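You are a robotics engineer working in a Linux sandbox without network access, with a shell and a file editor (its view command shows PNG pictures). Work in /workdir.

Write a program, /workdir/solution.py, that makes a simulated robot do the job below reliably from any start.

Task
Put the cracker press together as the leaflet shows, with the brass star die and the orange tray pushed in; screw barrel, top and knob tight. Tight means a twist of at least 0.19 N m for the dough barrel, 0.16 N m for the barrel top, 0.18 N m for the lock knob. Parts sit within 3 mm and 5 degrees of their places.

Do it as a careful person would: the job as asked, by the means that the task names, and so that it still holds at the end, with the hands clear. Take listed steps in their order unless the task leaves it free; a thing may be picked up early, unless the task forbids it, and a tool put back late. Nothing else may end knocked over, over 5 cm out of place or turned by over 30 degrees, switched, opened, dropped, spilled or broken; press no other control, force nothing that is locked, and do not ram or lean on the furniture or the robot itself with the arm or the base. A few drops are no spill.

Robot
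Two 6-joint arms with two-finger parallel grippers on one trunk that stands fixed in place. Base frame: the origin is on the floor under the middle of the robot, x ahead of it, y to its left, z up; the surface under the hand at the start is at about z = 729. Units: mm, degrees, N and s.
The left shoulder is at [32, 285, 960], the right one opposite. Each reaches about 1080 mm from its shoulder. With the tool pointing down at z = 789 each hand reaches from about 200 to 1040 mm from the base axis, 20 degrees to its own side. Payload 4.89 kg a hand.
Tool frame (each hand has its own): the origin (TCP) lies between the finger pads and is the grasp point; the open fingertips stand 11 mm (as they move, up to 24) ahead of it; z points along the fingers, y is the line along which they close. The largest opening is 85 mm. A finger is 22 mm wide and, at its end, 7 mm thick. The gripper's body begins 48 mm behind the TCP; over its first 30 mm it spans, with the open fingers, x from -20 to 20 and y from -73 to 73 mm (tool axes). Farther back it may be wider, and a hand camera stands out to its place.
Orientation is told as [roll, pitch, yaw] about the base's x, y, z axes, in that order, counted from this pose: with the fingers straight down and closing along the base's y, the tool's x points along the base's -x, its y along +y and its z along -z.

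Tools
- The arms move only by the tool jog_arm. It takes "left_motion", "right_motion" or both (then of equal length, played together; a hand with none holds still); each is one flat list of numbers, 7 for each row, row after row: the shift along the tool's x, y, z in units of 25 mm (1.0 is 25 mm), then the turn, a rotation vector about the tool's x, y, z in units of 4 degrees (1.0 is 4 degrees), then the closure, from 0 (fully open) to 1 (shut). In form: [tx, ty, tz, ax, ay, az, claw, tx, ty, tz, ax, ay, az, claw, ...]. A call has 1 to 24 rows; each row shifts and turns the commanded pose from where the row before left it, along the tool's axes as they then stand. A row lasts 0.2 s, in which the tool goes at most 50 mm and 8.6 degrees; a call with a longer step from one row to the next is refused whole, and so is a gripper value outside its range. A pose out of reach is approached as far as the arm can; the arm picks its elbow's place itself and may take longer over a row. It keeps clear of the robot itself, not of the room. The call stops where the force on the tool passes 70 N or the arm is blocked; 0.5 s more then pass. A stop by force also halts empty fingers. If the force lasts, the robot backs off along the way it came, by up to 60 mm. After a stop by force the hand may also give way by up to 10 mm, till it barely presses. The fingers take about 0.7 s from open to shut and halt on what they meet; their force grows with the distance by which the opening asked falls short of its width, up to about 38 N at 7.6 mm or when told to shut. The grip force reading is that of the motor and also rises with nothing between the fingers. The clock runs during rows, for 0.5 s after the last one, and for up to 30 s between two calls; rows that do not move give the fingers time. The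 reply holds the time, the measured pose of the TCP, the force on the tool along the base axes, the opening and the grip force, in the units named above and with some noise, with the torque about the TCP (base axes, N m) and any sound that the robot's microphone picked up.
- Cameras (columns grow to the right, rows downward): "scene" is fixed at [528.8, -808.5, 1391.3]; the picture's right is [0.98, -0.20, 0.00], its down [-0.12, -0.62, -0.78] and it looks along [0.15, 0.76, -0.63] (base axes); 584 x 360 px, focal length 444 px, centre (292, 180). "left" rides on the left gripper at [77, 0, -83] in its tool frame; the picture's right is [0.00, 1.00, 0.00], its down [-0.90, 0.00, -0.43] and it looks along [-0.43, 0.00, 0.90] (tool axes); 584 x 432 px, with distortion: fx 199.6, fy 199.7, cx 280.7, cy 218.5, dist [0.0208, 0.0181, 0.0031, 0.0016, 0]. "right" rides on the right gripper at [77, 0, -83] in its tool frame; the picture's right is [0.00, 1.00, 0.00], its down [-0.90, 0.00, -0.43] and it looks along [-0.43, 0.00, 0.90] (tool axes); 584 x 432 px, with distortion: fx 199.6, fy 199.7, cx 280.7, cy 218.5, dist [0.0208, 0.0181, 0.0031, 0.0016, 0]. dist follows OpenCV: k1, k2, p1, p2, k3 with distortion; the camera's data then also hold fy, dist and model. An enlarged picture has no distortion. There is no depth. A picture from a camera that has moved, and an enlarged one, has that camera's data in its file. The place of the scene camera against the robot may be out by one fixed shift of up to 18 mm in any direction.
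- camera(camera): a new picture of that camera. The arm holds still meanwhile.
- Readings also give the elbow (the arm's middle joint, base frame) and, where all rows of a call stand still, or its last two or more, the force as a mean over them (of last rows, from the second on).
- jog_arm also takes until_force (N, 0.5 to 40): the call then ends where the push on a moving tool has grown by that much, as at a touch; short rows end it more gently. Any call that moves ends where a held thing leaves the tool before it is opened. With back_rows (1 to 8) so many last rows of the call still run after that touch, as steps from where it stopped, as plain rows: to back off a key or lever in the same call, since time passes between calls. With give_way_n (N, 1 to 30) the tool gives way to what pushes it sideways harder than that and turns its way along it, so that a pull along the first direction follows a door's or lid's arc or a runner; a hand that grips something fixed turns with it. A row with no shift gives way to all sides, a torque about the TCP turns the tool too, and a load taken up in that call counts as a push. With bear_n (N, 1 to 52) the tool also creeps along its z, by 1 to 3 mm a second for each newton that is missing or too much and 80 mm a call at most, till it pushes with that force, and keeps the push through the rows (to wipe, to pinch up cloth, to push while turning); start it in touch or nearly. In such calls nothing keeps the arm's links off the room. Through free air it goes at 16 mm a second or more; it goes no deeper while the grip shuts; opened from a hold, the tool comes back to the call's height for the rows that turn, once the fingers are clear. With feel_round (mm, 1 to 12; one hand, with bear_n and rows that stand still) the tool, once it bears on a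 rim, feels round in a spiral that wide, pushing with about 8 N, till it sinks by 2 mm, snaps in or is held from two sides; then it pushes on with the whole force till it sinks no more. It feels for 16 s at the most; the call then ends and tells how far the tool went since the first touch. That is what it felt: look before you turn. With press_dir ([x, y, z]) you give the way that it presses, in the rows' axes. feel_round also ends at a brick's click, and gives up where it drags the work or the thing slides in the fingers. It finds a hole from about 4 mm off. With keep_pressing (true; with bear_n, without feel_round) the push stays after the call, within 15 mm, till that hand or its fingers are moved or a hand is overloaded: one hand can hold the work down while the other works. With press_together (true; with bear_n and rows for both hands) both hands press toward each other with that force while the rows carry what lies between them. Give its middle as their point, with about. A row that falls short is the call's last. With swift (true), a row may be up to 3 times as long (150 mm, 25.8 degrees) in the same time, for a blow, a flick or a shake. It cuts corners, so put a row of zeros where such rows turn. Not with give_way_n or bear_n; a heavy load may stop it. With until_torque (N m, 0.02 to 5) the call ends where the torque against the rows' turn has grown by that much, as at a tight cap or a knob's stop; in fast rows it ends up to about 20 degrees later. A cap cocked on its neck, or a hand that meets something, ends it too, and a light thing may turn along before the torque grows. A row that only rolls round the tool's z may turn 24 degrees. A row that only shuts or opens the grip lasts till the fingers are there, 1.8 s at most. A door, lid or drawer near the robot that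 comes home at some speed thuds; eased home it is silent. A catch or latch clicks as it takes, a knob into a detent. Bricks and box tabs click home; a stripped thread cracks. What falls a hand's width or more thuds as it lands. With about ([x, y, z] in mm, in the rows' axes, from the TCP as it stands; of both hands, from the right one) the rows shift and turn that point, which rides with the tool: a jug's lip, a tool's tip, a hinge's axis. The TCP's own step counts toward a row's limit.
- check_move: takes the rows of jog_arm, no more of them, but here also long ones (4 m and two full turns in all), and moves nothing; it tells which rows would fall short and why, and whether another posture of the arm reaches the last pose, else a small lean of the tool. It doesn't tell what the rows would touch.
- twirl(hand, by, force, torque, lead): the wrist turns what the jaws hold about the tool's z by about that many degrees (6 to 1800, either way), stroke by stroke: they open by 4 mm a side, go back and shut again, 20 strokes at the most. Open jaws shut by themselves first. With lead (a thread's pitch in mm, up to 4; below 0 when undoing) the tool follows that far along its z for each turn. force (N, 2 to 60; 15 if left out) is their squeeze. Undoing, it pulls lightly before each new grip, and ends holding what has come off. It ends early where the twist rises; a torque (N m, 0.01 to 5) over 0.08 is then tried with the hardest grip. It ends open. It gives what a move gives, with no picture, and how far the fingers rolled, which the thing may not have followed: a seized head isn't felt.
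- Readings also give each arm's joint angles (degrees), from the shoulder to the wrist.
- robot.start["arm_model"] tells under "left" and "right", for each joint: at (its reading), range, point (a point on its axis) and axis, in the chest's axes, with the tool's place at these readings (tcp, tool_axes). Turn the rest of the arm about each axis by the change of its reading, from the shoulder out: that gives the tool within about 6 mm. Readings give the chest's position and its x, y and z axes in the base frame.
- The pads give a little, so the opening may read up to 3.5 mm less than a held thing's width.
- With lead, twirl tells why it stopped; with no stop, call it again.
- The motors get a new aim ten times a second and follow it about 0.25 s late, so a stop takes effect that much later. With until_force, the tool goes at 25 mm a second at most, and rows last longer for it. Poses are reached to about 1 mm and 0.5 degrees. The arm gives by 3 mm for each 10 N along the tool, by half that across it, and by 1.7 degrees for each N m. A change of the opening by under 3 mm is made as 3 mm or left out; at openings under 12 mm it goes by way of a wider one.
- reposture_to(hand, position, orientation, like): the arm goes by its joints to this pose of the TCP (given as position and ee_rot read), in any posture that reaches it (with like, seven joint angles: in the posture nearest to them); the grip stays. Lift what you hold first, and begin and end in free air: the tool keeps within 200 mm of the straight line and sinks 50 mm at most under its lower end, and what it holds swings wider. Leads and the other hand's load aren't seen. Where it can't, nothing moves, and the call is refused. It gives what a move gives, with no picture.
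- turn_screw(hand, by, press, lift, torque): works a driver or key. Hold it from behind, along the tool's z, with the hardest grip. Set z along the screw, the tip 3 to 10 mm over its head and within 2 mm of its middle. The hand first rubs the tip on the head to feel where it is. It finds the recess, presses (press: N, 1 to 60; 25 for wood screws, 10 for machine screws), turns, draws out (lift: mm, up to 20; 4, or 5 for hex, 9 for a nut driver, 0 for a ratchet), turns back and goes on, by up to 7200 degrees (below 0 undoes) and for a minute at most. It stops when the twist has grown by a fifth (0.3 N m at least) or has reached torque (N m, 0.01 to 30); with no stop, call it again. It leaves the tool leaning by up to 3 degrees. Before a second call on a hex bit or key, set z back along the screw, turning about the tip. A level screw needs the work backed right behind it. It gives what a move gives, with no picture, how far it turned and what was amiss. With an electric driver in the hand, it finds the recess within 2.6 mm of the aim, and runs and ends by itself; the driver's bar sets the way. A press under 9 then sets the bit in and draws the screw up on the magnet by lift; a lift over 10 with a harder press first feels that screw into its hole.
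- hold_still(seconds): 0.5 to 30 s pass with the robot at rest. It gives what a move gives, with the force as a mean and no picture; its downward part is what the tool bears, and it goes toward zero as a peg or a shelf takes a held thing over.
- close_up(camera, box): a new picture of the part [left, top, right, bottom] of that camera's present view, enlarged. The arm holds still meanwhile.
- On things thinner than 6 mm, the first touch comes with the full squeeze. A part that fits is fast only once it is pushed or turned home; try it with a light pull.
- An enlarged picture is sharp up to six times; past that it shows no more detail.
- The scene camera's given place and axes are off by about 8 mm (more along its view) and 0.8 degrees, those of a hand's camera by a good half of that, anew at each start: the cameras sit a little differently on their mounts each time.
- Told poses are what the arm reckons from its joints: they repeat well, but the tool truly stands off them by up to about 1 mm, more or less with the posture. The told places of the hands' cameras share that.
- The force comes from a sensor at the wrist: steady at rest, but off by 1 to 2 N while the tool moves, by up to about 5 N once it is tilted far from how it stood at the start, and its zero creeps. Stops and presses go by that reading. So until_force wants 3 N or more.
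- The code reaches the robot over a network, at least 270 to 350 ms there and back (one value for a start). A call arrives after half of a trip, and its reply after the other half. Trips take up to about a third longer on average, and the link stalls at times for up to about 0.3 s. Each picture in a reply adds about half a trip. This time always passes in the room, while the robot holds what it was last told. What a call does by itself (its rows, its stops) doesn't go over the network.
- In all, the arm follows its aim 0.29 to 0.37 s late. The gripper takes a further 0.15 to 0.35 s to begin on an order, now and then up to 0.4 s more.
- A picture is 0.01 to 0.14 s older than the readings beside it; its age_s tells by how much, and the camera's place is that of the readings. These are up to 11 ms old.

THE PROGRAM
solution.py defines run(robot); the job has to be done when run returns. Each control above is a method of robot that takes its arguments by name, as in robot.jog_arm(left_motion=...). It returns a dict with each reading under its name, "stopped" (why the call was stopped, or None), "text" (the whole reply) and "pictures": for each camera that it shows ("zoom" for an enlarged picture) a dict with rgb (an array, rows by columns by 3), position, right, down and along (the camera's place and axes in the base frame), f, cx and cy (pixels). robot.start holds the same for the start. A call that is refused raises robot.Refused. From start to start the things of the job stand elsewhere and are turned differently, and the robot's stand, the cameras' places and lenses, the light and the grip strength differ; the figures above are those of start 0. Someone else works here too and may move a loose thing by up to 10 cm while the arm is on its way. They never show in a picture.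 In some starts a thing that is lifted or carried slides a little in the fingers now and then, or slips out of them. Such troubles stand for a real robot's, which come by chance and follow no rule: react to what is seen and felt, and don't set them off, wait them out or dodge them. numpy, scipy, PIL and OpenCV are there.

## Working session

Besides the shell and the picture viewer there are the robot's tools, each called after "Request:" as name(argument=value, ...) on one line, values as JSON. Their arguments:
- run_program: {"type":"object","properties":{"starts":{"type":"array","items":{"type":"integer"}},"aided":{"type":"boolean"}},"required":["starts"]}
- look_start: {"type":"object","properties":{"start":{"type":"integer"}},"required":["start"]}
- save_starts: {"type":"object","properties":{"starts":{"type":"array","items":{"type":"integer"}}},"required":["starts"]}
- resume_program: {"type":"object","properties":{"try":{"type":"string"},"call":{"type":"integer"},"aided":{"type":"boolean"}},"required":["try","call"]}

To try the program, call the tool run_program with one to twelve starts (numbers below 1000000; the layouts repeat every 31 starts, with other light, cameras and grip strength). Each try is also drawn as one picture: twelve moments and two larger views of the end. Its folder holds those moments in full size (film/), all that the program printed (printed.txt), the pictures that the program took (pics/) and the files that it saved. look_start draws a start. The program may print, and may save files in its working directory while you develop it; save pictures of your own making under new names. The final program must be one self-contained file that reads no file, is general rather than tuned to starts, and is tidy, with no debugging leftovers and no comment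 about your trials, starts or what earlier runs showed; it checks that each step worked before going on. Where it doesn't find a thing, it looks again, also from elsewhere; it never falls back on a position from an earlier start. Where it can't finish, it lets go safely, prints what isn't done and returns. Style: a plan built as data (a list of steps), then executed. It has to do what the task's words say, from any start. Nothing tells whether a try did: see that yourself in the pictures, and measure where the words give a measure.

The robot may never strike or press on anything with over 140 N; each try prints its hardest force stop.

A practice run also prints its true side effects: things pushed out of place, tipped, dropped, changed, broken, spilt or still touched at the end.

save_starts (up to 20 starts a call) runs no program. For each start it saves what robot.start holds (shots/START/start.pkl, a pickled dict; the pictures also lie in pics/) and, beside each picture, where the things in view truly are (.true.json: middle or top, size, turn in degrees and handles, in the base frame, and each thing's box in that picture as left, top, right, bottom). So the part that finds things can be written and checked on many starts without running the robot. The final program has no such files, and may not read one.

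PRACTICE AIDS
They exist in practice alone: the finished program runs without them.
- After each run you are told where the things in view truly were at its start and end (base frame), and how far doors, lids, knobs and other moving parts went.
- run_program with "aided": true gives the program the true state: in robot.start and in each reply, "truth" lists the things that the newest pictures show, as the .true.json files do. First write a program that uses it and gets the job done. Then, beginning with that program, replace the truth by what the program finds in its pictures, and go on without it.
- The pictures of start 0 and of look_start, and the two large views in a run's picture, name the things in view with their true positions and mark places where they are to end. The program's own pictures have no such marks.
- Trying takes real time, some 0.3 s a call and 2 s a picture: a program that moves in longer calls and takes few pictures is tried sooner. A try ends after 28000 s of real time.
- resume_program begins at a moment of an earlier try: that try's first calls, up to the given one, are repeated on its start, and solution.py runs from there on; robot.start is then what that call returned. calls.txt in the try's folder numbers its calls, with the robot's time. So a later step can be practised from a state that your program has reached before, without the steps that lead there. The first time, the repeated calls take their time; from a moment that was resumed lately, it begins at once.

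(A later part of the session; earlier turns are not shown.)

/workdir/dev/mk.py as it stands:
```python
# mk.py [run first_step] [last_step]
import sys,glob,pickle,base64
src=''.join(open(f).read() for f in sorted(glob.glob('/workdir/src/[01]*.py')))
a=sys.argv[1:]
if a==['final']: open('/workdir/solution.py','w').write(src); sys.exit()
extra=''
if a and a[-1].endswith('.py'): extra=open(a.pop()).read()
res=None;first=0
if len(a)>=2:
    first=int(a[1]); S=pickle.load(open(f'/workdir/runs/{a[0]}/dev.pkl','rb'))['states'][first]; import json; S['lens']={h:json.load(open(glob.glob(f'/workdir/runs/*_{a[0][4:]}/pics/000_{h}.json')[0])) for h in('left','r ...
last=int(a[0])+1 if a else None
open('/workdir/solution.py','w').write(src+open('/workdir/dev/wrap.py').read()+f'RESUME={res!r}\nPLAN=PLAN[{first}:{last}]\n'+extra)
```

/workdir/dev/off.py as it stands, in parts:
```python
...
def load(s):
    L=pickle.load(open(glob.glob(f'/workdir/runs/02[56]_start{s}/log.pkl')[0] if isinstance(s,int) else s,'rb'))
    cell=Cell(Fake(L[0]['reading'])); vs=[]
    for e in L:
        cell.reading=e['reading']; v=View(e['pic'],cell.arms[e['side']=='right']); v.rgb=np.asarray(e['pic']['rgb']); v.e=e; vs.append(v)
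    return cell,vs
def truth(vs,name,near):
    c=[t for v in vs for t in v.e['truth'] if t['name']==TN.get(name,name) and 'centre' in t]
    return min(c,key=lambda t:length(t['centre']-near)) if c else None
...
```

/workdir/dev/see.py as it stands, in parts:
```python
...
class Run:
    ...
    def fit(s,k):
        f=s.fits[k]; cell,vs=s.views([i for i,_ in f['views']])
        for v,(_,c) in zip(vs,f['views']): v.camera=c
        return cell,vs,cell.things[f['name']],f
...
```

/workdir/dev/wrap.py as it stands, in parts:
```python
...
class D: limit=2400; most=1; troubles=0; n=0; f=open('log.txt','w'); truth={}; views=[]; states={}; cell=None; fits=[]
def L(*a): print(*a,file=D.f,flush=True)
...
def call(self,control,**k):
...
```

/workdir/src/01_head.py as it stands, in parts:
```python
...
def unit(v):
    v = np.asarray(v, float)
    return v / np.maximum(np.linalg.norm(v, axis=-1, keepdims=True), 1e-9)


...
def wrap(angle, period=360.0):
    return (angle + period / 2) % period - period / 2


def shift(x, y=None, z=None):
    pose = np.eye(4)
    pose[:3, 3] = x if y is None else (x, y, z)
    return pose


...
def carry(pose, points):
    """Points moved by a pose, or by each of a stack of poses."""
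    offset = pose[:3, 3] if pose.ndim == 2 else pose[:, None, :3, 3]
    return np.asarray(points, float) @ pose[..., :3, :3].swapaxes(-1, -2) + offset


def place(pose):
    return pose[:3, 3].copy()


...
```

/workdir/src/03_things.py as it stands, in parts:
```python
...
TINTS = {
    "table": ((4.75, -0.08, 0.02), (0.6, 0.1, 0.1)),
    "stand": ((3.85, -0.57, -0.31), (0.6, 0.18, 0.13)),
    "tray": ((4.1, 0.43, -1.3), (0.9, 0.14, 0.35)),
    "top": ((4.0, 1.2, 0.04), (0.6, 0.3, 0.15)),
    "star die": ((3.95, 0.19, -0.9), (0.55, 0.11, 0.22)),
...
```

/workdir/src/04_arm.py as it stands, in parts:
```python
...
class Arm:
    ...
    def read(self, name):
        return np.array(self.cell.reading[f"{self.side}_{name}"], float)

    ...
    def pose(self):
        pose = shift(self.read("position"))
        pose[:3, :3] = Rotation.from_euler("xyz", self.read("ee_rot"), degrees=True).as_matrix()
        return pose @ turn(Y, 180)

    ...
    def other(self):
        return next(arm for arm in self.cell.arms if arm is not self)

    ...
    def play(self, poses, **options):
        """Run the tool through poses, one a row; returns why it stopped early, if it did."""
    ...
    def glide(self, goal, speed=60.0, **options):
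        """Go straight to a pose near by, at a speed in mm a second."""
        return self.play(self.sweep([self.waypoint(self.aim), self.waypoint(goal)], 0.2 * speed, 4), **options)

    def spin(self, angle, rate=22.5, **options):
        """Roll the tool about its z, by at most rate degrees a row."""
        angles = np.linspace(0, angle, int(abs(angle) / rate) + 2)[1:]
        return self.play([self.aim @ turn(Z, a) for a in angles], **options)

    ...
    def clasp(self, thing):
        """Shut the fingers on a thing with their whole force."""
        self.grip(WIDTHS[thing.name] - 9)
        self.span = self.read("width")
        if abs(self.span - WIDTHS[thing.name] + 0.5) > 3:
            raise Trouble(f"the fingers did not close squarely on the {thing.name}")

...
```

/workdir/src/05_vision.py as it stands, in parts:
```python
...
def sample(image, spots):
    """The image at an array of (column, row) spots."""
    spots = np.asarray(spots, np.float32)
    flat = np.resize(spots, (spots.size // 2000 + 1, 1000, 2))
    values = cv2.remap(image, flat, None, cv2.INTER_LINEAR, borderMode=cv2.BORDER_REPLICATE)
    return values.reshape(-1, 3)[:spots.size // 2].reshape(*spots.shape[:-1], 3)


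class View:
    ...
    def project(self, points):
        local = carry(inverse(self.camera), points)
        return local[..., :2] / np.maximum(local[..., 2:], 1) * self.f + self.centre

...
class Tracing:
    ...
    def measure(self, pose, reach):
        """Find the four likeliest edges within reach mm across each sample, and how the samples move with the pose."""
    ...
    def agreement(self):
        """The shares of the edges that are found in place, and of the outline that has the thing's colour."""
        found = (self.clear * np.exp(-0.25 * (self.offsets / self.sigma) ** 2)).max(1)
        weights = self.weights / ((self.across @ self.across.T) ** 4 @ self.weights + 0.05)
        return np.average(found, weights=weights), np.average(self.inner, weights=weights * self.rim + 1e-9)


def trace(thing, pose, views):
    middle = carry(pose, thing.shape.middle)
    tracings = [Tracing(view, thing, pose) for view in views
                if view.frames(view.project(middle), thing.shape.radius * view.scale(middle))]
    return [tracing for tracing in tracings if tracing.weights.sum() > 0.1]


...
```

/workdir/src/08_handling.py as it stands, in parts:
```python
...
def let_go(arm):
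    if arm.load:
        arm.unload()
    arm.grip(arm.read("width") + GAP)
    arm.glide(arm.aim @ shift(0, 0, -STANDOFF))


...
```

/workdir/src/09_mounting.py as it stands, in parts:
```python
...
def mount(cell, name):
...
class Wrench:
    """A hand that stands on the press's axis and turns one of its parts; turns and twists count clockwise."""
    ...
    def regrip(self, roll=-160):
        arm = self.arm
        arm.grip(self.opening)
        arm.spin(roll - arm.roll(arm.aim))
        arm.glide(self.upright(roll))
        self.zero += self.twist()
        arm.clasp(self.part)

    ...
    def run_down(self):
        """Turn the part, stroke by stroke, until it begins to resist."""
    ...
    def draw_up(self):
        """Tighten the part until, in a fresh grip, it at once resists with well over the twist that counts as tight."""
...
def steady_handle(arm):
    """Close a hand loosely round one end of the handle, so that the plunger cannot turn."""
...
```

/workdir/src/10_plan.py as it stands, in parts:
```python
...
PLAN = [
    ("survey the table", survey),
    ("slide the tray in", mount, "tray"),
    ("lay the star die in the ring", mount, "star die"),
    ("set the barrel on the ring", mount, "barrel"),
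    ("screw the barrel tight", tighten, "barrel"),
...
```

View /workdir/tmp/a.png

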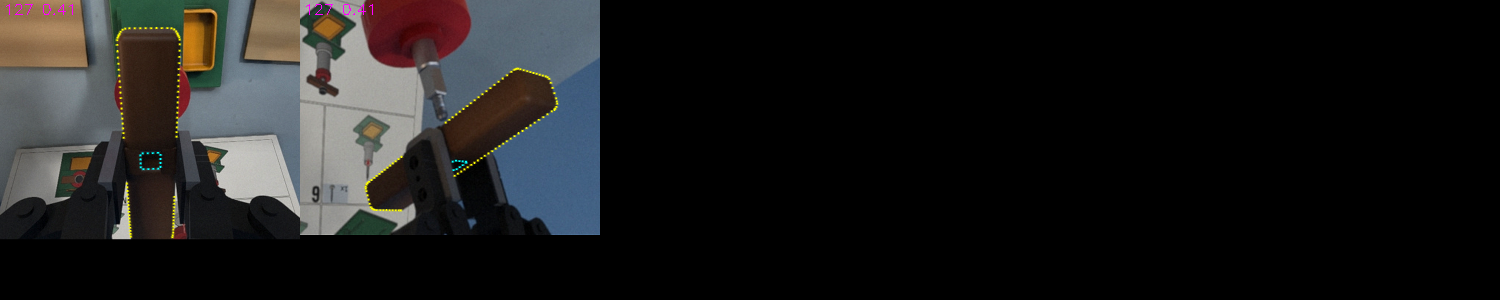

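```bash
cd /workdir && cat > dev/col.py <<'E'
# colour/edge breakdown of all fits with small true error
import sys
sys.argv=[sys.argv[0]]+sys.argv[1:]
__name__='x'
exec(open('/workdir/dev/see.py').read())
import glob,collections
out=collections.defaultdict(list)
for run in sorted(sum([glob.glob(f'/workdir/runs/{p}*') for p in sys.argv[1:]],[])):
    try: R=Run(os.path.basename(run))
    except Exception as e: continue
    for k,f in enumerate(R.fits):
        if f['tag'] not in('measure_load','confirm','__init__','anchor_views','take','study') or f['q']<0.3 or f['name']=='stand': continue
        cell,vs,th,f=R.fit(k)
        for t in trace(th,f['pose'],vs):
            t.measure(f['pose'],0.6); e,c=t.agreement()
            if e<0.55: continue
            pts=t.view.project(carry(f['pose'],t.points))-3*t.across
            tones=(sample(t.view.tones,pts)-t.view.arm.cast)[t.rim]
            if len(tones): out[th.name].append((os.path.basename(run),k,f['tag'],e,c,np.percentile(tones,(20,50,80),axis=0)))
pickle.dump(dict(out),open('/workdir/tmp/col.pkl','wb'))
np.set_printoptions(precision=2,suppress=True,linewidth=200)
for n,l in out.items():
    m=np.array([x[5][1] for x in l]); c=np.array([x[4] for x in l])
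    print(n,len(l),'colour pct',np.percentile(c,(0,2,10,50)),'\n   med tones 1,10,50,90,99',*np.percentile(m,(1,10,50,90,99),axis=0).T,TINTS[n])
    for x in sorted(l,key=lambda x:x[4])[:2]: print('      ',x[0],x[1],x[2],round(x[3],2),round(x[4],2),x[5][1])
E
ls runs | tail -40 | tr '\n' ' '; time python dev/col.py 02 03
```

```text
023_start31 023_start33 023_start37 023_start39 024_start62 025_start100 025_start93 025_start94 025_start95 025_start96 025_start97 025_start98 025_start99 026_start101 026_start102 026_start103 026_start104 026_start105 026_start106 026_start107 026_start108 027_start14 027_start2 028_start0 028_start15 029_start14 029_start2 029_start3 029_start7 030_start14 030_start2 030_start3 030_start7 031_start14 032_start14 033_start14 034_start2 035_start6 035_start8 035_start9 tray 281 colour pct [0.05 0.28 0.42 0.67] 
   med tones 1,10,50,90,99 [3.48 3.82 4.27 4.52 4.63] [0.1  0.3  0.38 0.42 0.46] [-1.29 -1.17 -0.98 -0.73 -0.45] ((4.1, 0.43, -1.3), (0.9, 0.14, 0.35))
       029_start3 63 measure_load 0.57 0.05 [ 3.53  0.03 -0.37]
       029_start3 62 measure_load 0.58 0.05 [ 3.5   0.04 -0.39]
star die 178 colour pct [0.27 0.43 0.47 0.62] 
   med tones 1,10,50,90,99 [3.39 3.74 4.   4.31 4.61] [0.06 0.11 0.23 0.29 0.34] [-0.96 -0.93 -0.86 -0.69 -0.56] ((3.95, 0.19, -0.9), (0.55, 0.11, 0.22))
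       028_start0 55 measure_load 0.79 0.27 [ 3.22  0.18 -0.51]
       029_start2 59 measure_load 0.8 0.34 [ 3.44  0.08 -0.58]
barrel 359 colour pct [0.51 0.57 0.64 0.74] 
   med tones 1,10,50,90,99 [4.18 4.3  4.45 4.68 4.8 ] [-0.13 -0.08 -0.03  0.05  0.09] [-0.09 -0.06 -0.01  0.04  0.1 ] ((4.6, 0.0, 0.0), (0.7, 0.13, 0.16))
       035_start6 72 anchor_views 0.72 0.51 [ 4.17 -0.15  0.03]
       030_start14 96 anchor_views 0.67 0.55 [ 4.38 -0.04 -0.09]
plunger 189 colour pct [0.43 0.49 0.56 0.69] 
   med tones 1,10,50,90,99 [3.98 4.36 4.55 4.74 4.9 ] [-0.05 -0.03  0.02  0.07  0.09] [-0.11 -0.09 -0.04  0.01  0.04] ((4.75, 0.04, -0.06), (0.6, 0.08, 0.1))
       032_start14 20 confirm 0.61 0.43 [ 4.36 -0.06  0.07]
       035_start8 86 confirm 0.61 0.44 [ 4.22 -0.05  0.04]
top 195 colour pct [0.23 0.3  0.39 0.62] 
   med tones 1,10,50,90,99 [3.58 3.79 4.02 4.36 4.46] [0.39 0.73 0.98 1.18 1.3 ] [-0.07 -0.04  0.03  0.08  0.15] ((4.0, 1.2, 0.04), (0.6, 0.3, 0.15))
       035_start8 108 confirm 0.78 0.23 [ 3.94  0.53 -0.06]
       034_start2 33 measure_load 0.77 0.3 [4.38 0.39 0.01]
handle 156 colour pct [0.11 0.11 0.15 0.59] 
   med tones 1,10,50,90,99 [3.47 3.51 3.89 4.16 4.21] [0.2  0.22 0.34 0.4  0.42] [-0.4  -0.36 -0.29 -0.13 -0.1 ] ((4.05, 0.39, -0.3), (0.45, 0.07, 0.08))
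       035_start8 137 measure_load 0.83 0.11 [ 3.54  0.22 -0.11]
       035_start8 189 measure_load 0.84 0.11 [ 3.49  0.2  -0.12]
knob 74 colour pct [0.36 0.43 0.51 0.6 ] 
   med tones 1,10,50,90,99 [3.15 3.5  3.72 3.95 4.15] [-0.11 -0.06 -0.01  0.06  0.12] [-0.13 -0.07  0.    0.05  0.11] ((3.55, 0.0, 0.0), (0.35, 0.11, 0.11))
       032_start14 58 take 0.84 0.36 [ 3.85  0.13 -0.15]
       032_start14 57 take 0.79 0.38 [ 3.83  0.11 -0.12]
real	0m14.580s
user	0m14.110s
sys	0m0.444s
```

```bash
cd /workdir && grep XX runs/035_start6/log.txt | cut -c1-400; echo; grep XX runs/035_start9/log.txt | cut -c1-400; bash dev/tq 035_start9 11 | cut -c1-200 | head -16; bash dev/tq 035_start6 12 | cut -c1-200 | head -20
```

```text
XX start{pl109 ha109 kn171}
XX down{pl97 ha104 kn170} 65.89241440528787
XX back18{pl103 ha111 kn-172}
XX back12+regrip{pl114 ha109 kn-160}
XX bear 0.01 0.00 0.02{pl113 ha108 kn-174} 0.02 0.02 0.03{pl110 ha106 kn178} 0.05 0.08 0.08{pl110 ha106 kn164} 0.09 0.10 0.11{pl109 ha105 kn149} -3.321068979519282
XX back30{pl116 ha111 kn179}
XX press [ 0.3  0.1 19.7] [-0.3 -3.1  2.4] 0.01 0.05 0.06{pl109 ha104 kn164} 0.09 0.09 0.13{pl108 ha104 kn149} 0.13 0.11 0.13{pl107 ha103 kn135} 0.14 0.12 0.14{pl107 ha103 kn120}
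XX start{pl163 ha160 kn174}
XX down{pl151 ha148 kn162} 291.944505557292
XX back18{pl169 ha166 kn179}
XX back12+regrip{pl-179 ha178 kn-169}
XX bear 0.01 0.02 0.02{pl166 ha163 kn176} 0.01 0.02 0.12{pl153 ha149 kn163} 0.12 0.08 0.05{pl153 ha150 kn163} 0.15{pl152 ha149 kn160} -3.6572218390657554
XX back30{pl-179 ha178 kn-170}
XX press [ 0.3  1.  20.6] [ 0.  -2.2  2.4] 0.16{pl179 ha177 kn-175}
XX regrip{pl-114 ha-117 kn-109} 0.03 0.02 0.01 0.03 0.02 0.02 0.02{pl-170 ha-173 kn-165} 0.02 0.01 0.00 0.03 0.20 0.24 0.30{pl140 ha137 kn144} 0.23 0.15 0.23 0.30 0.23 0.16{pl142 ha140 kn147}
XX regrip{pl159 ha157 kn163} 0.18 0.18 0.20 0.21 0.24 0.24 0.25{pl139 ha137 kn108} 0.23 0.15 0.18 0.27 0.30 0.25 0.20{pl139 ha138 kn95} 0.15 0.22 0.27 0.20 0.13 0.20{pl139 ha138 kn92}
XX regrip{pl157 ha157 kn110} 0.03 0.13 0.17 0.21 0.19 0.19 0.17{pl141 ha142 kn93} 0.16 0.05 0.13 0.17 0.18 0.17 0.21{pl137 ha138 kn88} 0.28 0.33 0.32 0.32 0.32 0.33{pl135 ha136 kn73}
XX undo 0.16{pl139 ha141 kn77}
XX end{pl159 ha161 kn97}

XX start{pl-85 ha95 kn100}
XX down{pl-96 ha92 kn85} 64.03334381268867
XX back18{pl-90 ha98 kn103}
XX back12+regrip{pl-90 ha97 kn114}
XX bear 0.03 0.02 0.03{pl-94 ha93 kn99} 0.06 0.05 0.09{pl-95 ha92 kn85} 0.09 0.11 0.11{pl-95 ha92 kn70} 0.12 0.12 0.15{pl-96 ha92 kn55} 0.21799100799796634
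XX back30{pl-90 ha98 kn85}
XX press [0.5 0.5 4.8] [-0.2  2.4  1.6] 0.05 0.10 0.10{pl-96 ha92 kn70} 0.11 0.12 0.13{pl-96 ha92 kn56} 0.13 0.14 0.17{pl-96 ha92 kn42}
XX regrip{pl-91 ha97 kn47} 0.17 0.16 0.20 0.24 0.24 0.29 0.30{pl-97 ha91 kn-8} 0.30 0.33 0.36{pl-98 ha90 kn-32}
XX regrip{pl-96 ha92 kn-30} 0.28 0.32 0.36{pl-99 ha90 kn-40}
XX regrip{pl-96 ha93 kn-37} 0.23 0.37{pl-99 ha90 kn-42}
XX undo -0.01 -0.03{pl-91 ha98 kn-34} -0.29{pl-89 ha100 kn-32}
XX end{pl-91 ha97 kn-34}

#124 __init__ knob q 0.72 [754. -47.7 237.7] tilt 0.0 yaw 173.6 err [-. 0.3 2.1] true tilt 0 yaw 100.0
427 grip w27.2 z248.7 178:.01 S-142:.04
433 grip w27.6 z247.6 178:.0 S-142:.03
439 grip w28.0 z247.8 178:.01 S-142:.03
445 grip w27.2 z248.2 178:.0 S-142:.05
451 grip w27.6 z247.9 178:.01 S-142:.05
457 grip w28.0 z248. 178:-.01 S-142:.03
463 grip w27.2 z247.4 179:.02 S-58:-.03! -63:.06 -68:.08 -72:.07 -77:.11 S-60:-.05 S-48:-.06
477 grip w27.6 z249.5 78:.0 S48:-.09 43:.05 38:.1 33:.1 29:.11 24:.12 19:.13 14:.13 9:.14 4:.17
516 grip w27.2 z245.2 178:-.03 170:.18 162:.17 155:.21 146:.25 138:.25 131:.3 123:.31 115:.31 107:.34 99:.37
534 grip w28.0 z249.1 178:.0 170:.28 162:.32 154:.36
544 grip w28.0 z249.5 178:.02 176:.25 173:.39 176:.01 -180:-.01 -176:-.27

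#128 align_handle handle q 0.15 [828.1 -84.5 210.7] tilt 0.0 yaw -36.4 err [ 2.1 0.5 -1.6] true tilt 0 yaw 161.0
#131 align_handle handle q 0.14 [827.5 -84.7 211.5] tilt 0.0 yaw -37.4 err [ 1.5 0.3 -.8] true tilt 0 yaw 161.0
#134 align_handle handle q 0.16 [826. -85. 212.9] tilt 0.0 yaw -36.4 err [0. 0. 0.5] true tilt 0 yaw 161.0
#137 align_handle handle q 0.12 [826.5 -84.2 212.6] tilt 0.0 yaw -39.4 err [0.5 0.8 0.3] true tilt 0 yaw 161.0
!! the handle does not turn into line with the bridge
```

```bash
cd /workdir && cat dev/ed.py && cat > tmp/x.py <<'E'

def T(cell,tag=''):
    cell.call('camera',camera='scene')
    y={n.split()[-1][:2]:t['yaw'] for n,t in D.truth.items() if t['n']==D.n and n in ('plunger','plunger handle','lock knob')}
    if len(y)<3: return tag+str(y)
    return tag+f"[o{wrap(y['ha']-y['pl'],90):.0f} k{wrap(y['kn']-y['pl']):.0f} h{y['ha']:.0f}]"
def steps(w,n,a,**k):
    o=[]
    for i in range(n):
        w.arm.spin(a,5,**k); o.append(T(w.arm.cell,f"{w.arm.read('torque')[2]-w.zero:.2f}"))
    return ' '.join(o)+f" Fw {w.arm.read('ft_force')} Fh {w.arm.other.read('ft_force')}"
def knob_exp(cell):
    w=Wrench(cell,cell.things['knob']); h=w.arm.other; steady_handle(h); L('XX',T(cell,'start'))
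    w.regrip(); L('XX free',steps(w,3,10)); L('XX back',steps(w,3,-10))
    for f in 6,11:
        w.regrip(); w.arm.play([w.arm.aim]*6,bear_n=f); L('XX bear',f,steps(w,3,20,bear_n=f)); w.regrip(-100); w.arm.spin(-30,5)
    w.run_down(); L('XX',T(cell,'down')); w.regrip(-60); L('XX back',steps(w,5,-15))
    h.clasp(cell.things['handle']); keep=h.aim; L('XX clasp',T(cell),steps(w,3,12)); L('XX back',steps(w,1,-36))
    way=unit((w.centre-place(h.pose))*(1,1,0))
    for name,d,f in ('in',way,4),('out',-way,4),('down',-Z,5),('in',way,7):
        h.glide(shift(5*d)@h.aim,2,until_force=f); L('XX',name,f,place(h.pose)-place(keep),h.read('ft_force'),T(cell),steps(w,3,12))
        if f<7: h.glide(keep,10); L('XX back',steps(w,1,-36))
    L('XX on',steps(w,4,15))
    h.glide(keep,10); w.draw_up(); L('XX',T(cell,'tight'))
    let_go(w.arm); let_go(h); L('XX',T(cell,'end'))
PLAN[0]=(PLAN[0][0],knob_exp)
E
python dev/mk.py 035_start9 11 11 tmp/x.py
```

```text
import glob
def sub(f,a,b,n=1):
    f=f if '/' in f else glob.glob(f'/workdir/src/{f}*')[0]
    s=open(f).read(); assert a in s,(f,a); open(f,'w').write(s.replace(a,b,n))
def cut(f,a,b,new):
    f=f if '/' in f else glob.glob(f'/workdir/src/{f}*')[0]
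    s=open(f).read(); i=s.index(a); j=s.index(b,i+1) if b else len(s); open(f,'w').write(s[:i]+new+s[j:])
resume 035_start9 call 406
```

Request:
resume_program(try="035_start9", call=406, aided=true)

```text
start 9: the program ran to its end; ended at 1456 s after 214 calls; force stops 0; side effects: none; picture: runs/036_start9/film.png
truly, at the start (base frame, mm): press stand middle [734.0, -44.0, 768.0], turned -100.0 degrees; catch tray middle [859.0, 290.0, 739.0], turned -153.0 degrees; star die middle [731.0, 166.0, 737.0], turned 158.0 degrees; plunger middle [849.0, 161.0, 796.0], turned -176.0 degrees; plunger handle middle [697.0, -249.0, 738.0], turned -51.0 degrees; dough barrel middle [887.0, -174.0, 752.0], turned -164.0 degrees; barrel top middle [809.0, -271.0, 741.0], turned 56.0 degrees; lock knob middle [735.0, -346.0, 739.0], turned -65.0 degrees; ribbon die middle [741.0, 237.0, 737.0], turned -65.0 degrees; press parts board middle [831.0, 192.0, 726.0], turned -90.0 degrees; brown mailer left inner wall middle [755.0, -562.0, 724.0], turned to 0.0 degrees (shut 90.0, open 0.0); brown mailer left wall top middle [754.0, -592.0, 724.0], turned to 0.0 degrees (shut 90.0, open 0.0); press parts board middle [812.0, -252.0, 726.0], turned -94.0 degrees; brown mailer left front ear middle [667.0, -624.0, 724.0], turned to -0.0 degrees (shut 90.0, open 0.0); brown mailer left outer wall middle [754.0, -622.0, 724.0], turned to 0.0 degrees (shut 90.0, open 0.0); brown mailer left back ear middle [841.0, -625.0, 724.0], turned to 0.0 degrees (shut 90.0, open 0.0)
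truly, at the end (base frame, mm): press stand middle [734.0, -44.0, 768.0], turned -100.0 degrees; catch tray middle [735.0, -44.0, 743.0], turned -100.0 degrees; star die middle [753.0, -48.0, 817.0], turned -161.0 degrees; plunger middle [754.0, -48.0, 889.0], turned -92.0 degrees; plunger handle middle [754.0, -48.0, 935.0], turned 96.0 degrees; dough barrel middle [753.0, -48.0, 853.0], turned -151.0 degrees; barrel top middle [753.0, -48.0, 902.0], turned -119.0 degrees; lock knob middle [754.0, -48.0, 952.0], turned 73.0 degrees
truly, parts that move: brown mailer left inner wall turns from 90 (shut) to 0 (open) degrees: 0 at the start, 0 to 0 on the way, 0 at the end; brown mailer left wall top turns from 90 (shut) to 0 (open) degrees: 0 at the start, 0 to 0 on the way, 0 at the end; brown mailer left front ear turns from 90 (shut) to 0 (open) degrees: -0 at the start, -0 to -0 on the way, -0 at the end; brown mailer left outer wall turns from 90 (shut) to 0 (open) degrees: 0 at the start, 0 to 0 on the way, 0 at the end; brown mailer left back ear turns from 90 (shut) to 0 (open) degrees: 0 at the start, 0 to 0 on the way, 0 at the end; brown mailer left lid wing turns from 90 (shut) to 0 (open) degrees: 0 at the start, 0 to 0 on the way, 0 at the end; brown mailer back wall turns from 90 (shut) to 0 (open) degrees: -0 at the start, -0 to -0 on the way, -0 at the end; brown mailer front wall turns from 90 (shut) to 0 (open) degrees: 0 at the start, 0 to 0 on the way, 0 at the end
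The press is assembled.
```

```bash
cd /workdir; grep XX runs/036_start9/log.txt | sed 's/  */ /g' | cut -c1-260
```

```text
XX start[o0 k-175 h95]
XX free 0.01[o8 k-176 h94] 0.01[o7 k174 h93] 0.03[o7 k164 h93] Fw [0.1 1. 0.4] Fh [1.6 1.8 0.9]
XX back 0.00[o3 k165 h98] -0.02[o-7 k165 h98] -0.03[o-8 k174 h98] Fw [0.2 0.4 0.3] Fh [0.7 1.7 1.1]
XX bear 6 0.02[o-8 k155 h97] 0.02[o-8 k136 h96] 0.01[o-8 k117 h95] Fw [0.1 0.4 5.3] Fh [1.2 1.9 1.2]
XX bear 11 0.02[o-7 k125 h98] 0.03[o-8 k105 h97] 0.04[o-8 k85 h97] Fw [-1. 0. 12.6] Fh [1.1 1.8 1.3]
XX down[o8 k176 h93]
XX back -0.06[o8 k-175 h99] -0.13[o8 k-160 h99] -0.02[o7 k-144 h98] 0.00[o5 k-131 h98] -0.01[o-1 k-123 h99] Fw [-0.9 0.8 3.3] Fh [2. 2.3 1.1]
XX clasp [o-4 k-123 h96] 0.02[o0 k-131 h96] 0.03[o1 k-143 h96] 0.06[o1 k-154 h96] Fw [0.4 1. 3.2] Fh [2.3 2.4 1.4]
XX back -0.02[o-4 k-124 h96] Fw [-0.5 1.1 3.7] Fh [1.5 2.7 1.2]
XX in 4 [ 0.1 -0.2 -0.1] [1. 2.3 0.9] [o-4 k-124 h96] 0.01[o5 k-127 h96] 0.02[o7 k-136 h96] 0.02[o7 k-148 h96] Fw [ 0.5 0.9 -0.1] Fh [0.9 3.1 1.3]
XX back -0.01[o-8 k-127 h96] Fw [1. 0.3 0.3] Fh [0.4 2.6 0.9]
XX out 4 [-0.3 0.6 -0.3] [1. 1.7 1.6] [o-8 k-127 h96] 0.01[o4 k-127 h96] 0.02[o7 k-137 h96] 0.03[o7 k-149 h96] Fw [ 0.5 0.5 -0.2] Fh [1. 2.3 1.3]
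XX back -0.02[o-8 k-128 h96] Fw [0.7 0.4 0.3] Fh [-0.1 3.1 1.4]
XX down 5 [ 0. 0.1 -0.4] [1.2 1.8 2.8] [o-8 k-128 h96] 0.01[o4 k-128 h96] 0.02[o7 k-137 h96] 0.02[o7 k-149 h96] Fw [ 0.3 1.7 -0.5] Fh [1. 2.6 2.4]
XX back -0.02[o-5 k-125 h96] Fw [ 0.2 -0.4 0.3] Fh [-0.1 2.8 1.6]
XX in 7 [ 0.5 -0.4 -0.1] [0.8 2. 1.1] [o-4 k-124 h96] 0.02[o6 k-126 h96] 0.03[o8 k-136 h96] 0.04[o8 k-148 h96] Fw [0.1 0.8 0. ] Fh [0.9 2.5 1.7]
XX on 0.13[o8 k-163 h96] 0.30[o8 k-177 h96] 0.35[o7 k-180 h95] 0.49[o7 k167 h95] Fw [-1.6 0.5 0.3] Fh [3.7 2.5 1.7]
XX tight[o8 k166 h95]
XX end[o8 k165 h96]
```

```bash
cd /workdir && grep -il "crack\b\|cracks\|sound\|heard" runs/03*/log.txt runs/03*/calls.txt; grep -ih "crack\|sound\|heard\|click" runs/03*/log.txt | cut -c1-220 | head; bash dev/tq 036_start9 11 | cut -c1-420 | tail -9; echo; bash dev/tq 032_start14 11 | cut -c1-320 | tail -8; echo;  grep XX runs/033_start14/log.txt | cut -c1-420
```

```text
runs/030_start7/log.txt
176 471s r insert.travel 24 [ 761.8 -209.1  156.9] [5.2 9.  2. ] F [ 0.1 -0.8  0.6] Tz -0.02 w 34.6  heard: thud stopped in row 8 (right hand): the held thing left the tool
498 grip w27.2 z248. 178:.02 S-142:.04
504 grip w27.6 z247.8 178:.01 S-142:.05
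510 grip w28.0 z247.5 178:.01 S-142:.03
516 grip w27.2 z247.7 179:.0 S2:-.03! -2:.02 -8:.08 -12:.05 -17:.08 -22:.1
528 grip w28.0 z249.6 78:.02 S93:-.05 S108:-.12 S124:-.01 S138:.01 S153:.0
539 grip w24.0 z223.3 -84:-.28 S142:.03 S129:.04 S118:.07 S153:-.01 S141:.02 S130:.03 S118:.03 S153:.0 S141:.02 S129:.03 S117:.04 S153:-.01 S141:.02 S129:.03 S117:.03 S153:-.01 S141:.03 S129:.04 S117:.05 S102:.14 S88:.31 S73:.36 S58:.5
603 grip w27.2 z248.7 178:.12 176:.4
609 grip w27.2 z249.1 178:.0 176:.42
!! None

559 grip w28.0 z249.2 -177:-.04 S176:-.14! 173:-.02 S165:-.14! 162:-.03 S143:-.2! 140:-.01 S133:-.21! 130:-.02 S123:-.23! 120:-.05 S111:-.23! 110:-.06
!! the thread of the knob does not take
#70 __init__ knob q 0.73 [673.8 -21.5 231.9] tilt 0.0 yaw -163.1 err [ 0.8 -.5 2.1] true tilt 0 yaw -55.0
600 grip w28.0 z248.8 -178:-.02 S178:-.23! 176:-.02 S166:-.25! 165:-.03 S156:-.28! 154:-.09 S146:-.24! 143:-.05 S134:-.15! 133:-.03 S124:-.19! 122:-.02 S115:-.28! 113:-.12 S104:-.25! 101:-.08 S92:-.17! 90:-.04 S84:-.25! 82:-.06 S73:-.32! 72:-.12 S62:-.12! 59:-.03 S55:-.16! 53:-.03 S48:-.24! 44:-.07 S37:-.26! 34:-.13 S2
637 grip w27.6 z249. 123:-.03 S167:-.18 S157:-.07!
645 grip w27.6 z248.8 -177:-.04 179:.11 169:.13 160:.18 155:.14 150:.15 146:.17 141:.17 136:.18 131:.18 126:.15 121:.14 116:.09 112:.08 107:.04 102:.1 97:.15 93:.16 88:.17 83:.28
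669 grip w27.2 z249.3 -178:-.03 179:.11 167:.22 163:.21 159:.21 155:.23 151:.22 147:.17 143:.16 139:.15 135:.14 130:.1 126:.05 123:.12 119:.2 115:.21 111:.21 107:.22 103:.22 99:.18 95:.23
#72 confirm knob q 0.76 [674.4 -21.7 229.2] tilt 0.5 yaw -158.0 err [ 1.4 0.3 -.5] true tilt 0 yaw -179.0
```

```bash
cd /workdir && python - <<'E'
import pickle
for r in '036_start9','035_start9','035_start6','032_start14':
    D=pickle.load(open(f'runs/{r}/dev.pkl','rb'))
    t=D['views'][-1]['truth']
    for n in 'lock knob','plunger handle','plunger': print(r,{k:v for k,v in t[n].items() if k not in('box','boxes','name')})
E
ls runs/033_start14; bash dev/tq 033_start14 11 | cut -c1-520 | tail -12; bash dev/tq 032_start14 11 | cut -c1-320 | head -12
```

```text
036_start9 {'centre': [754.0, -48.0, 958.0], 'size': [28.0, 28.0, 17.0], 'yaw': 100.0, 'tilt': 0, 'foot_top_z': [949.0, 966.0], 'n': 415}
036_start9 {'centre': [754.0, -47.0, 935.0], 'size': [116.0, 24.0, 16.0], 'yaw': 95.0, 'tilt': 0, 'foot_top_z': [927.0, 943.0], 'n': 415}
036_start9 {'centre': [754.0, -48.0, 889.0], 'size': [36.0, 36.0, 131.0], 'yaw': -85.0, 'tilt': 0, 'foot_top_z': [823.0, 954.0], 'n': 415}
035_start9 {'centre': [753.0, -48.0, 952.0], 'size': [28.0, 28.0, 17.0], 'yaw': -52.0, 'tilt': 0, 'foot_top_z': [943.0, 960.0], 'n': 587}
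035_start9 {'centre': [753.0, -47.0, 935.0], 'size': [116.0, 24.0, 16.0], 'yaw': 79.0, 'tilt': 0, 'foot_top_z': [927.0, 943.0], 'n': 587}
035_start9 {'centre': [753.0, -48.0, 889.0], 'size': [36.0, 36.0, 131.0], 'yaw': -110.0, 'tilt': 0, 'foot_top_z': [823.0, 954.0], 'n': 587}
035_start6 {'centre': [826.0, -85.0, 954.0], 'size': [28.0, 28.0, 17.0], 'yaw': 97.0, 'tilt': 0, 'foot_top_z': [945.0, 962.0], 'n': 723}
035_start6 {'centre': [826.0, -85.0, 937.0], 'size': [116.0, 24.0, 16.0], 'yaw': 161.0, 'tilt': 0, 'foot_top_z': [929.0, 945.0], 'n': 723}
035_start6 {'centre': [826.0, -85.0, 891.0], 'size': [36.0, 36.0, 131.0], 'yaw': 159.0, 'tilt': 0, 'foot_top_z': [825.0, 956.0], 'n': 723}
032_start14 {'centre': [673.0, -21.0, 965.0], 'size': [28.0, 28.0, 17.0], 'yaw': 105.0, 'tilt': 0, 'foot_top_z': [957.0, 974.0], 'n': 727}
032_start14 {'centre': [673.0, -21.0, 949.0], 'size': [116.0, 24.0, 16.0], 'yaw': 0.0, 'tilt': 0, 'foot_top_z': [941.0, 957.0], 'n': 727}
032_start14 {'centre': [673.0, -21.0, 902.0], 'size': [36.0, 36.0, 131.0], 'yaw': -9.0, 'tilt': 0, 'foot_top_z': [837.0, 968.0], 'n': 727}
calls.txt
dev.pkl
film
film.png
log.txt
pics
printed.txt
solution.py


#67 __init__ knob q 0.74 [674. -20.9 237.7] tilt 0.0 yaw -163.1 err [1. 0.1 1.9] true tilt 0 yaw 36.0
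510 grip w27.6 z249.5 -178:-.02 S-138:.01
516 grip w27.2 z248.5 -178:-.03 S-138:.0
522 grip w27.6 z249.1 -177:-.03 S-137:.0
528 grip w28.0 z249.4 -178:-.04 S-138:.01
534 grip w27.2 z248.7 -178:-.03 S-138:.02
540 grip w27.6 z248.5 -177:-.03 S-137:.0
546 grip w28.0 z249. -178:-.02 S-57:-.1! -59:-.03 S-68:-.07! -71:-.03 S-86:-.11! -90:-.04 S-100:-.15! -103:-.03
559 grip w28.0 z249.2 -177:-.04 S176:-.14! 173:-.02 S165:-.14! 162:-.03 S143:-.2! 140:-.01 S133:-.21! 130:-.02 S123:-.23! 120:-.05 S111:-.23! 110:-.06
!! the thread of the knob does not take
#70 __init__ knob q 0.73 [673.8 -21.5 231.9] tilt 0.0 yaw -163.1 err [ 0.8 -.5 2.1] true tilt 0 yaw -55.0
```

```bash
cd /workdir && cat runs/033_start14/printed.txt | cut -c1-600 | head -20; grep -c . runs/033_start14/log.txt; head -5 runs/033_start14/log.txt | cut -c1-200; tail -15 runs/033_start14/solution.py | cut -c1-200 | grep -v RESUME; python - <<'E'
import pickle
D=pickle.load(open(f'runs/032_start14/dev.pkl','rb'))
p=None
for v in D['views']:
    t=v['truth']
    if all(n in t for n in('lock knob','plunger handle','plunger')):
        c=[t[n]['yaw'] for n in('lock knob','plunger handle','plunger')]+[t['lock knob']['foot_top_z'],t['lock knob']['centre'][2],t['plunger handle']['foot_top_z']]
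        if c!=p and c[3][0]>940: print(t['lock knob']['n'],c)
        p=c
E
bash dev/tq 032_start14 11 | cut -c1-900 | sed -n 13,15p
```

```text
screw the top tight: the left arm did not get through: it fell short
screw the top tight: the left arm did not get through: it fell short
ABORT
9
== 7 screw the top tight 368 cpu 0
369 950s l park.travel 5 [362.5 564.  394.6] [-12.1   9.2  -7.3] F [-1.6 -0.5  0.4] Tz 0.02 w 25.6  
!! the left arm did not get through: it fell short
370 952s l let_go.grip 1 [362.5 564.  394.6] [-12.1   9.2  -7.3] F [-1.8 -0.2  0.4] Tz 0.04 w 38.4  
371 955s l let_go.glide 8 [371.7 573.6 442.2] [-12.1   9.2  -7.3] F [-1.5 -1.1 -0.2] Tz -0.04 w 38.4  
    let_go(w.arm); confirm(cell,w.part,shift(0,0,169.4))
def knob_exp(cell):
    global NAMES; NAMES=('plunger','plunger handle','lock knob')
    w=Wrench(cell,cell.things['knob']); h=w.arm.other; steady_handle(h); L('XX',T(cell,'start'))
    for a in range(6):
        w.regrip(); w.arm.spin(320,15,bear_n=4,until_torque=0.1)
    w.regrip(); L('XX',T(cell,'six')); ramp(w,30,6,0.1,every=2)
    w.arm.spin(-45,8); L('XX',T(cell,'back'))
    h.glide(turn(Z,-9,w.centre)@h.aim,10); L('XX',T(cell,'helper'),h.read('ft_force'))
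    ramp(w,20,5,0.16,every=2)
    w.regrip(); L('XX',T(cell,'regrip')); ramp(w,30,5,0.3,every=3)
    for k in range(4):
        h.glide(turn(Z,-5,w.centre)@h.aim,10); L('XX',T(cell,'helper'),h.read('ft_force'),w.twist())
    let_go(w.arm); let_go(h); L('XX',T(cell,'end'))
PLAN[0]=(PLAN[0][0],top_exp); PLAN[4]=(PLAN[4][0],knob_exp)
476 [36.0, 98.0, 98.0, [988.0, 1005.0], 996.0, [941.0, 957.0]]
479 [35.0, 98.0, 98.0, [977.0, 994.0], 986.0, [941.0, 957.0]]
488 [36.0, 98.0, 98.0, [963.0, 980.0], 971.0, [941.0, 957.0]]
580 [-55.0, 95.0, 87.0, [957.0, 974.0], 965.0, [941.0, 957.0]]
697 [-179.0, 77.0, 67.0, [957.0, 974.0], 965.0, [941.0, 957.0]]
725 [105.0, 0.0, -9.0, [957.0, 974.0], 965.0, [941.0, 957.0]]
600 grip w28.0 z248.8 -178:-.02 S178:-.23! 176:-.02 S166:-.25! 165:-.03 S156:-.28! 154:-.09 S146:-.24! 143:-.05 S134:-.15! 133:-.03 S124:-.19! 122:-.02 S115:-.28! 113:-.12 S104:-.25! 101:-.08 S92:-.17! 90:-.04 S84:-.25! 82:-.06 S73:-.32! 72:-.12 S62:-.12! 59:-.03 S55:-.16! 53:-.03 S48:-.24! 44:-.07 S37:-.26! 34:-.13 S27:-.08! 24:.1
637 grip w27.6 z249. 123:-.03 S167:-.18 S157:-.07!
645 grip w27.6 z248.8 -177:-.04 179:.11 169:.13 160:.18 155:.14 150:.15 146:.17 141:.17 136:.18 131:.18 126:.15 121:.14 116:.09 112:.08 107:.04 102:.1 97:.15 93:.16 88:.17 83:.28
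```

```bash
cd /workdir && cat > tmp/x.py <<'E'

def T(cell,tag=''):
    cell.call('camera',camera='scene')
    y={n.split()[-1][:2]:t for n,t in D.truth.items() if t['n']==D.n and n in ('plunger','lock knob')}
    if len(y)<2: return tag+str(list(y))
    return tag+f"[k{wrap(y['kn']['yaw']-y['pl']['yaw']):.0f} p{y['pl']['yaw']:.0f} z{y['kn']['foot_top_z'][0]-900:.0f},{y['kn']['centre'][2]-900:.0f}]"
def steps(w,n,a,**k):
    o=[]
    for i in range(n):
        w.arm.spin(a,8,**k); o.append(T(w.arm.cell,f"{w.arm.read('torque')[2]-w.zero:.2f}"))
    return ' '.join(o)+f" F {w.arm.read('ft_force')[2]} dz {w.arm.pose[2,3]-w.centre[2]:.1f}"
def knob_exp(cell):
    mount(cell,'knob')
    w=Wrench(cell,cell.things['knob']); L('XX',T(cell,'start'))
    for i in range(6):
        w.regrip(); w.arm.play([w.arm.aim]*4,bear_n=6); L('XX',i,steps(w,1,320,bear_n=6))
    for i in range(6,10):
        w.regrip(); w.arm.play([w.arm.aim]*4,bear_n=14); L('XX',i,steps(w,*((10,32) if i<8 else (4,80)),bear_n=14))
    let_go(w.arm); L('XX',T(cell,'end'))
PLAN[0]=(PLAN[0][0],knob_exp)
E
python dev/mk.py 035_start9 9 9 tmp/x.py
```

```text
resume 035_start9 call 339
```

Request:
resume_program(try="035_start9", call=339, aided=true)

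```text
start 9: the program ran to its end; ended at 1299 s after 189 calls; force stops 0; side effects: none; picture: runs/037_start9/film.png
truly, at the start (base frame, mm): press stand middle [734.0, -44.0, 768.0], turned -100.0 degrees; catch tray middle [859.0, 290.0, 739.0], turned -153.0 degrees; star die middle [731.0, 166.0, 737.0], turned 158.0 degrees; plunger middle [849.0, 161.0, 796.0], turned -176.0 degrees; plunger handle middle [697.0, -249.0, 738.0], turned -51.0 degrees; dough barrel middle [887.0, -174.0, 752.0], turned -164.0 degrees; barrel top middle [809.0, -271.0, 741.0], turned 56.0 degrees; lock knob middle [735.0, -346.0, 739.0], turned -65.0 degrees; ribbon die middle [741.0, 237.0, 737.0], turned -65.0 degrees; press parts board middle [831.0, 192.0, 726.0], turned -90.0 degrees; brown mailer left inner wall middle [755.0, -562.0, 724.0], turned to 0.0 degrees (shut 90.0, open 0.0); brown mailer left wall top middle [754.0, -592.0, 724.0], turned to 0.0 degrees (shut 90.0, open 0.0); press parts board middle [812.0, -252.0, 726.0], turned -94.0 degrees; brown mailer left front ear middle [667.0, -624.0, 724.0], turned to -0.0 degrees (shut 90.0, open 0.0); brown mailer left outer wall middle [754.0, -622.0, 724.0], turned to 0.0 degrees (shut 90.0, open 0.0); brown mailer left back ear middle [841.0, -625.0, 724.0], turned to 0.0 degrees (shut 90.0, open 0.0)
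truly, at the end (base frame, mm): press stand middle [734.0, -44.0, 768.0], turned -100.0 degrees; catch tray middle [735.0, -44.0, 743.0], turned -100.0 degrees; star die middle [753.0, -48.0, 817.0], turned -163.0 degrees; plunger middle [753.0, -47.0, 889.0], turned -59.0 degrees; plunger handle middle [697.0, -249.0, 738.0], turned -51.0 degrees; dough barrel middle [753.0, -48.0, 853.0], turned -151.0 degrees; barrel top middle [753.0, -48.0, 902.0], turned -119.0 degrees; lock knob middle [753.0, -47.0, 952.0], turned -54.0 degrees
truly, parts that move: brown mailer left inner wall turns from 90 (shut) to 0 (open) degrees: 0 at the start, 0 to 0 on the way, 0 at the end; brown mailer left wall top turns from 90 (shut) to 0 (open) degrees: 0 at the start, 0 to 0 on the way, 0 at the end; brown mailer left front ear turns from 90 (shut) to 0 (open) degrees: -0 at the start, -0 to -0 on the way, -0 at the end; brown mailer left outer wall turns from 90 (shut) to 0 (open) degrees: 0 at the start, 0 to 0 on the way, 0 at the end; brown mailer left back ear turns from 90 (shut) to 0 (open) degrees: 0 at the start, 0 to 0 on the way, 0 at the end; brown mailer left lid wing turns from 90 (shut) to 0 (open) degrees: 0 at the start, 0 to 0 on the way, 0 at the end; brown mailer back wall turns from 90 (shut) to 0 (open) degrees: -0 at the start, -0 to -0 on the way, -0 at the end
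The press is assembled.
```

```bash
cd /workdir; grep XX runs/037_start9/log.txt | sed 's/  */ /g' | cut -c1-400
```

```text
XX start[k-10 p-85 z49,58]
XX 0 0.04[k37 p-92 z48,57] F 5.1 dz -0.5
XX 1 0.02[k82 p-96 z47,56] F 7.0 dz -2.7
XX 2 0.03[k133 p-108 z47,55] F 6.1 dz -3.4
XX 3 0.03[k179 p-115 z46,54] F 7.6 dz -3.9
XX 4 0.03[k-135 p-120 z45,53] F 5.4 dz -3.7
XX 5 0.01[k-84 p-131 z44,52] F 5.7 dz -3.5
XX 6 0.02[k-115 p-132 z44,52] 0.03[k-147 p-132 z44,52] 0.03[k-178 p-133 z44,52] 0.01[k150 p-133 z43,52] 0.01[k118 p-133 z43,52] 0.03[k87 p-134 z43,52] 0.03[k56 p-134 z43,52] 0.04[k24 p-135 z43,52] 0.06[k10 p-153 z43,52] 0.07[k10 p176 z43,52] F 15.0 dz -3.8
XX 7 0.08[k9 p145 z43,52] 0.09[k8 p114 z43,52] 0.05[k8 p82 z43,52] 0.06[k8 p50 z43,52] 0.08[k8 p18 z43,52] 0.11[k8 p-14 z43,52] 0.10[k8 p-46 z43,52] 0.08[k8 p-78 z43,52] 0.05[k9 p-110 z43,52] 0.08[k9 p-142 z43,52] F 14.5 dz -6.0
XX 8 0.10[k6 p140 z43,52] 0.09[k6 p60 z43,52] 0.09[k6 p-20 z43,52] 0.08[k6 p-100 z43,52] F 14.8 dz -5.9
XX 9 0.11[k6 p-180 z43,52] 0.09[k6 p100 z43,52] 0.07[k6 p20 z43,52] 0.06[k5 p-59 z43,52] F 14.5 dz -6.0
XX end[k5 p-59 z43,52]
```

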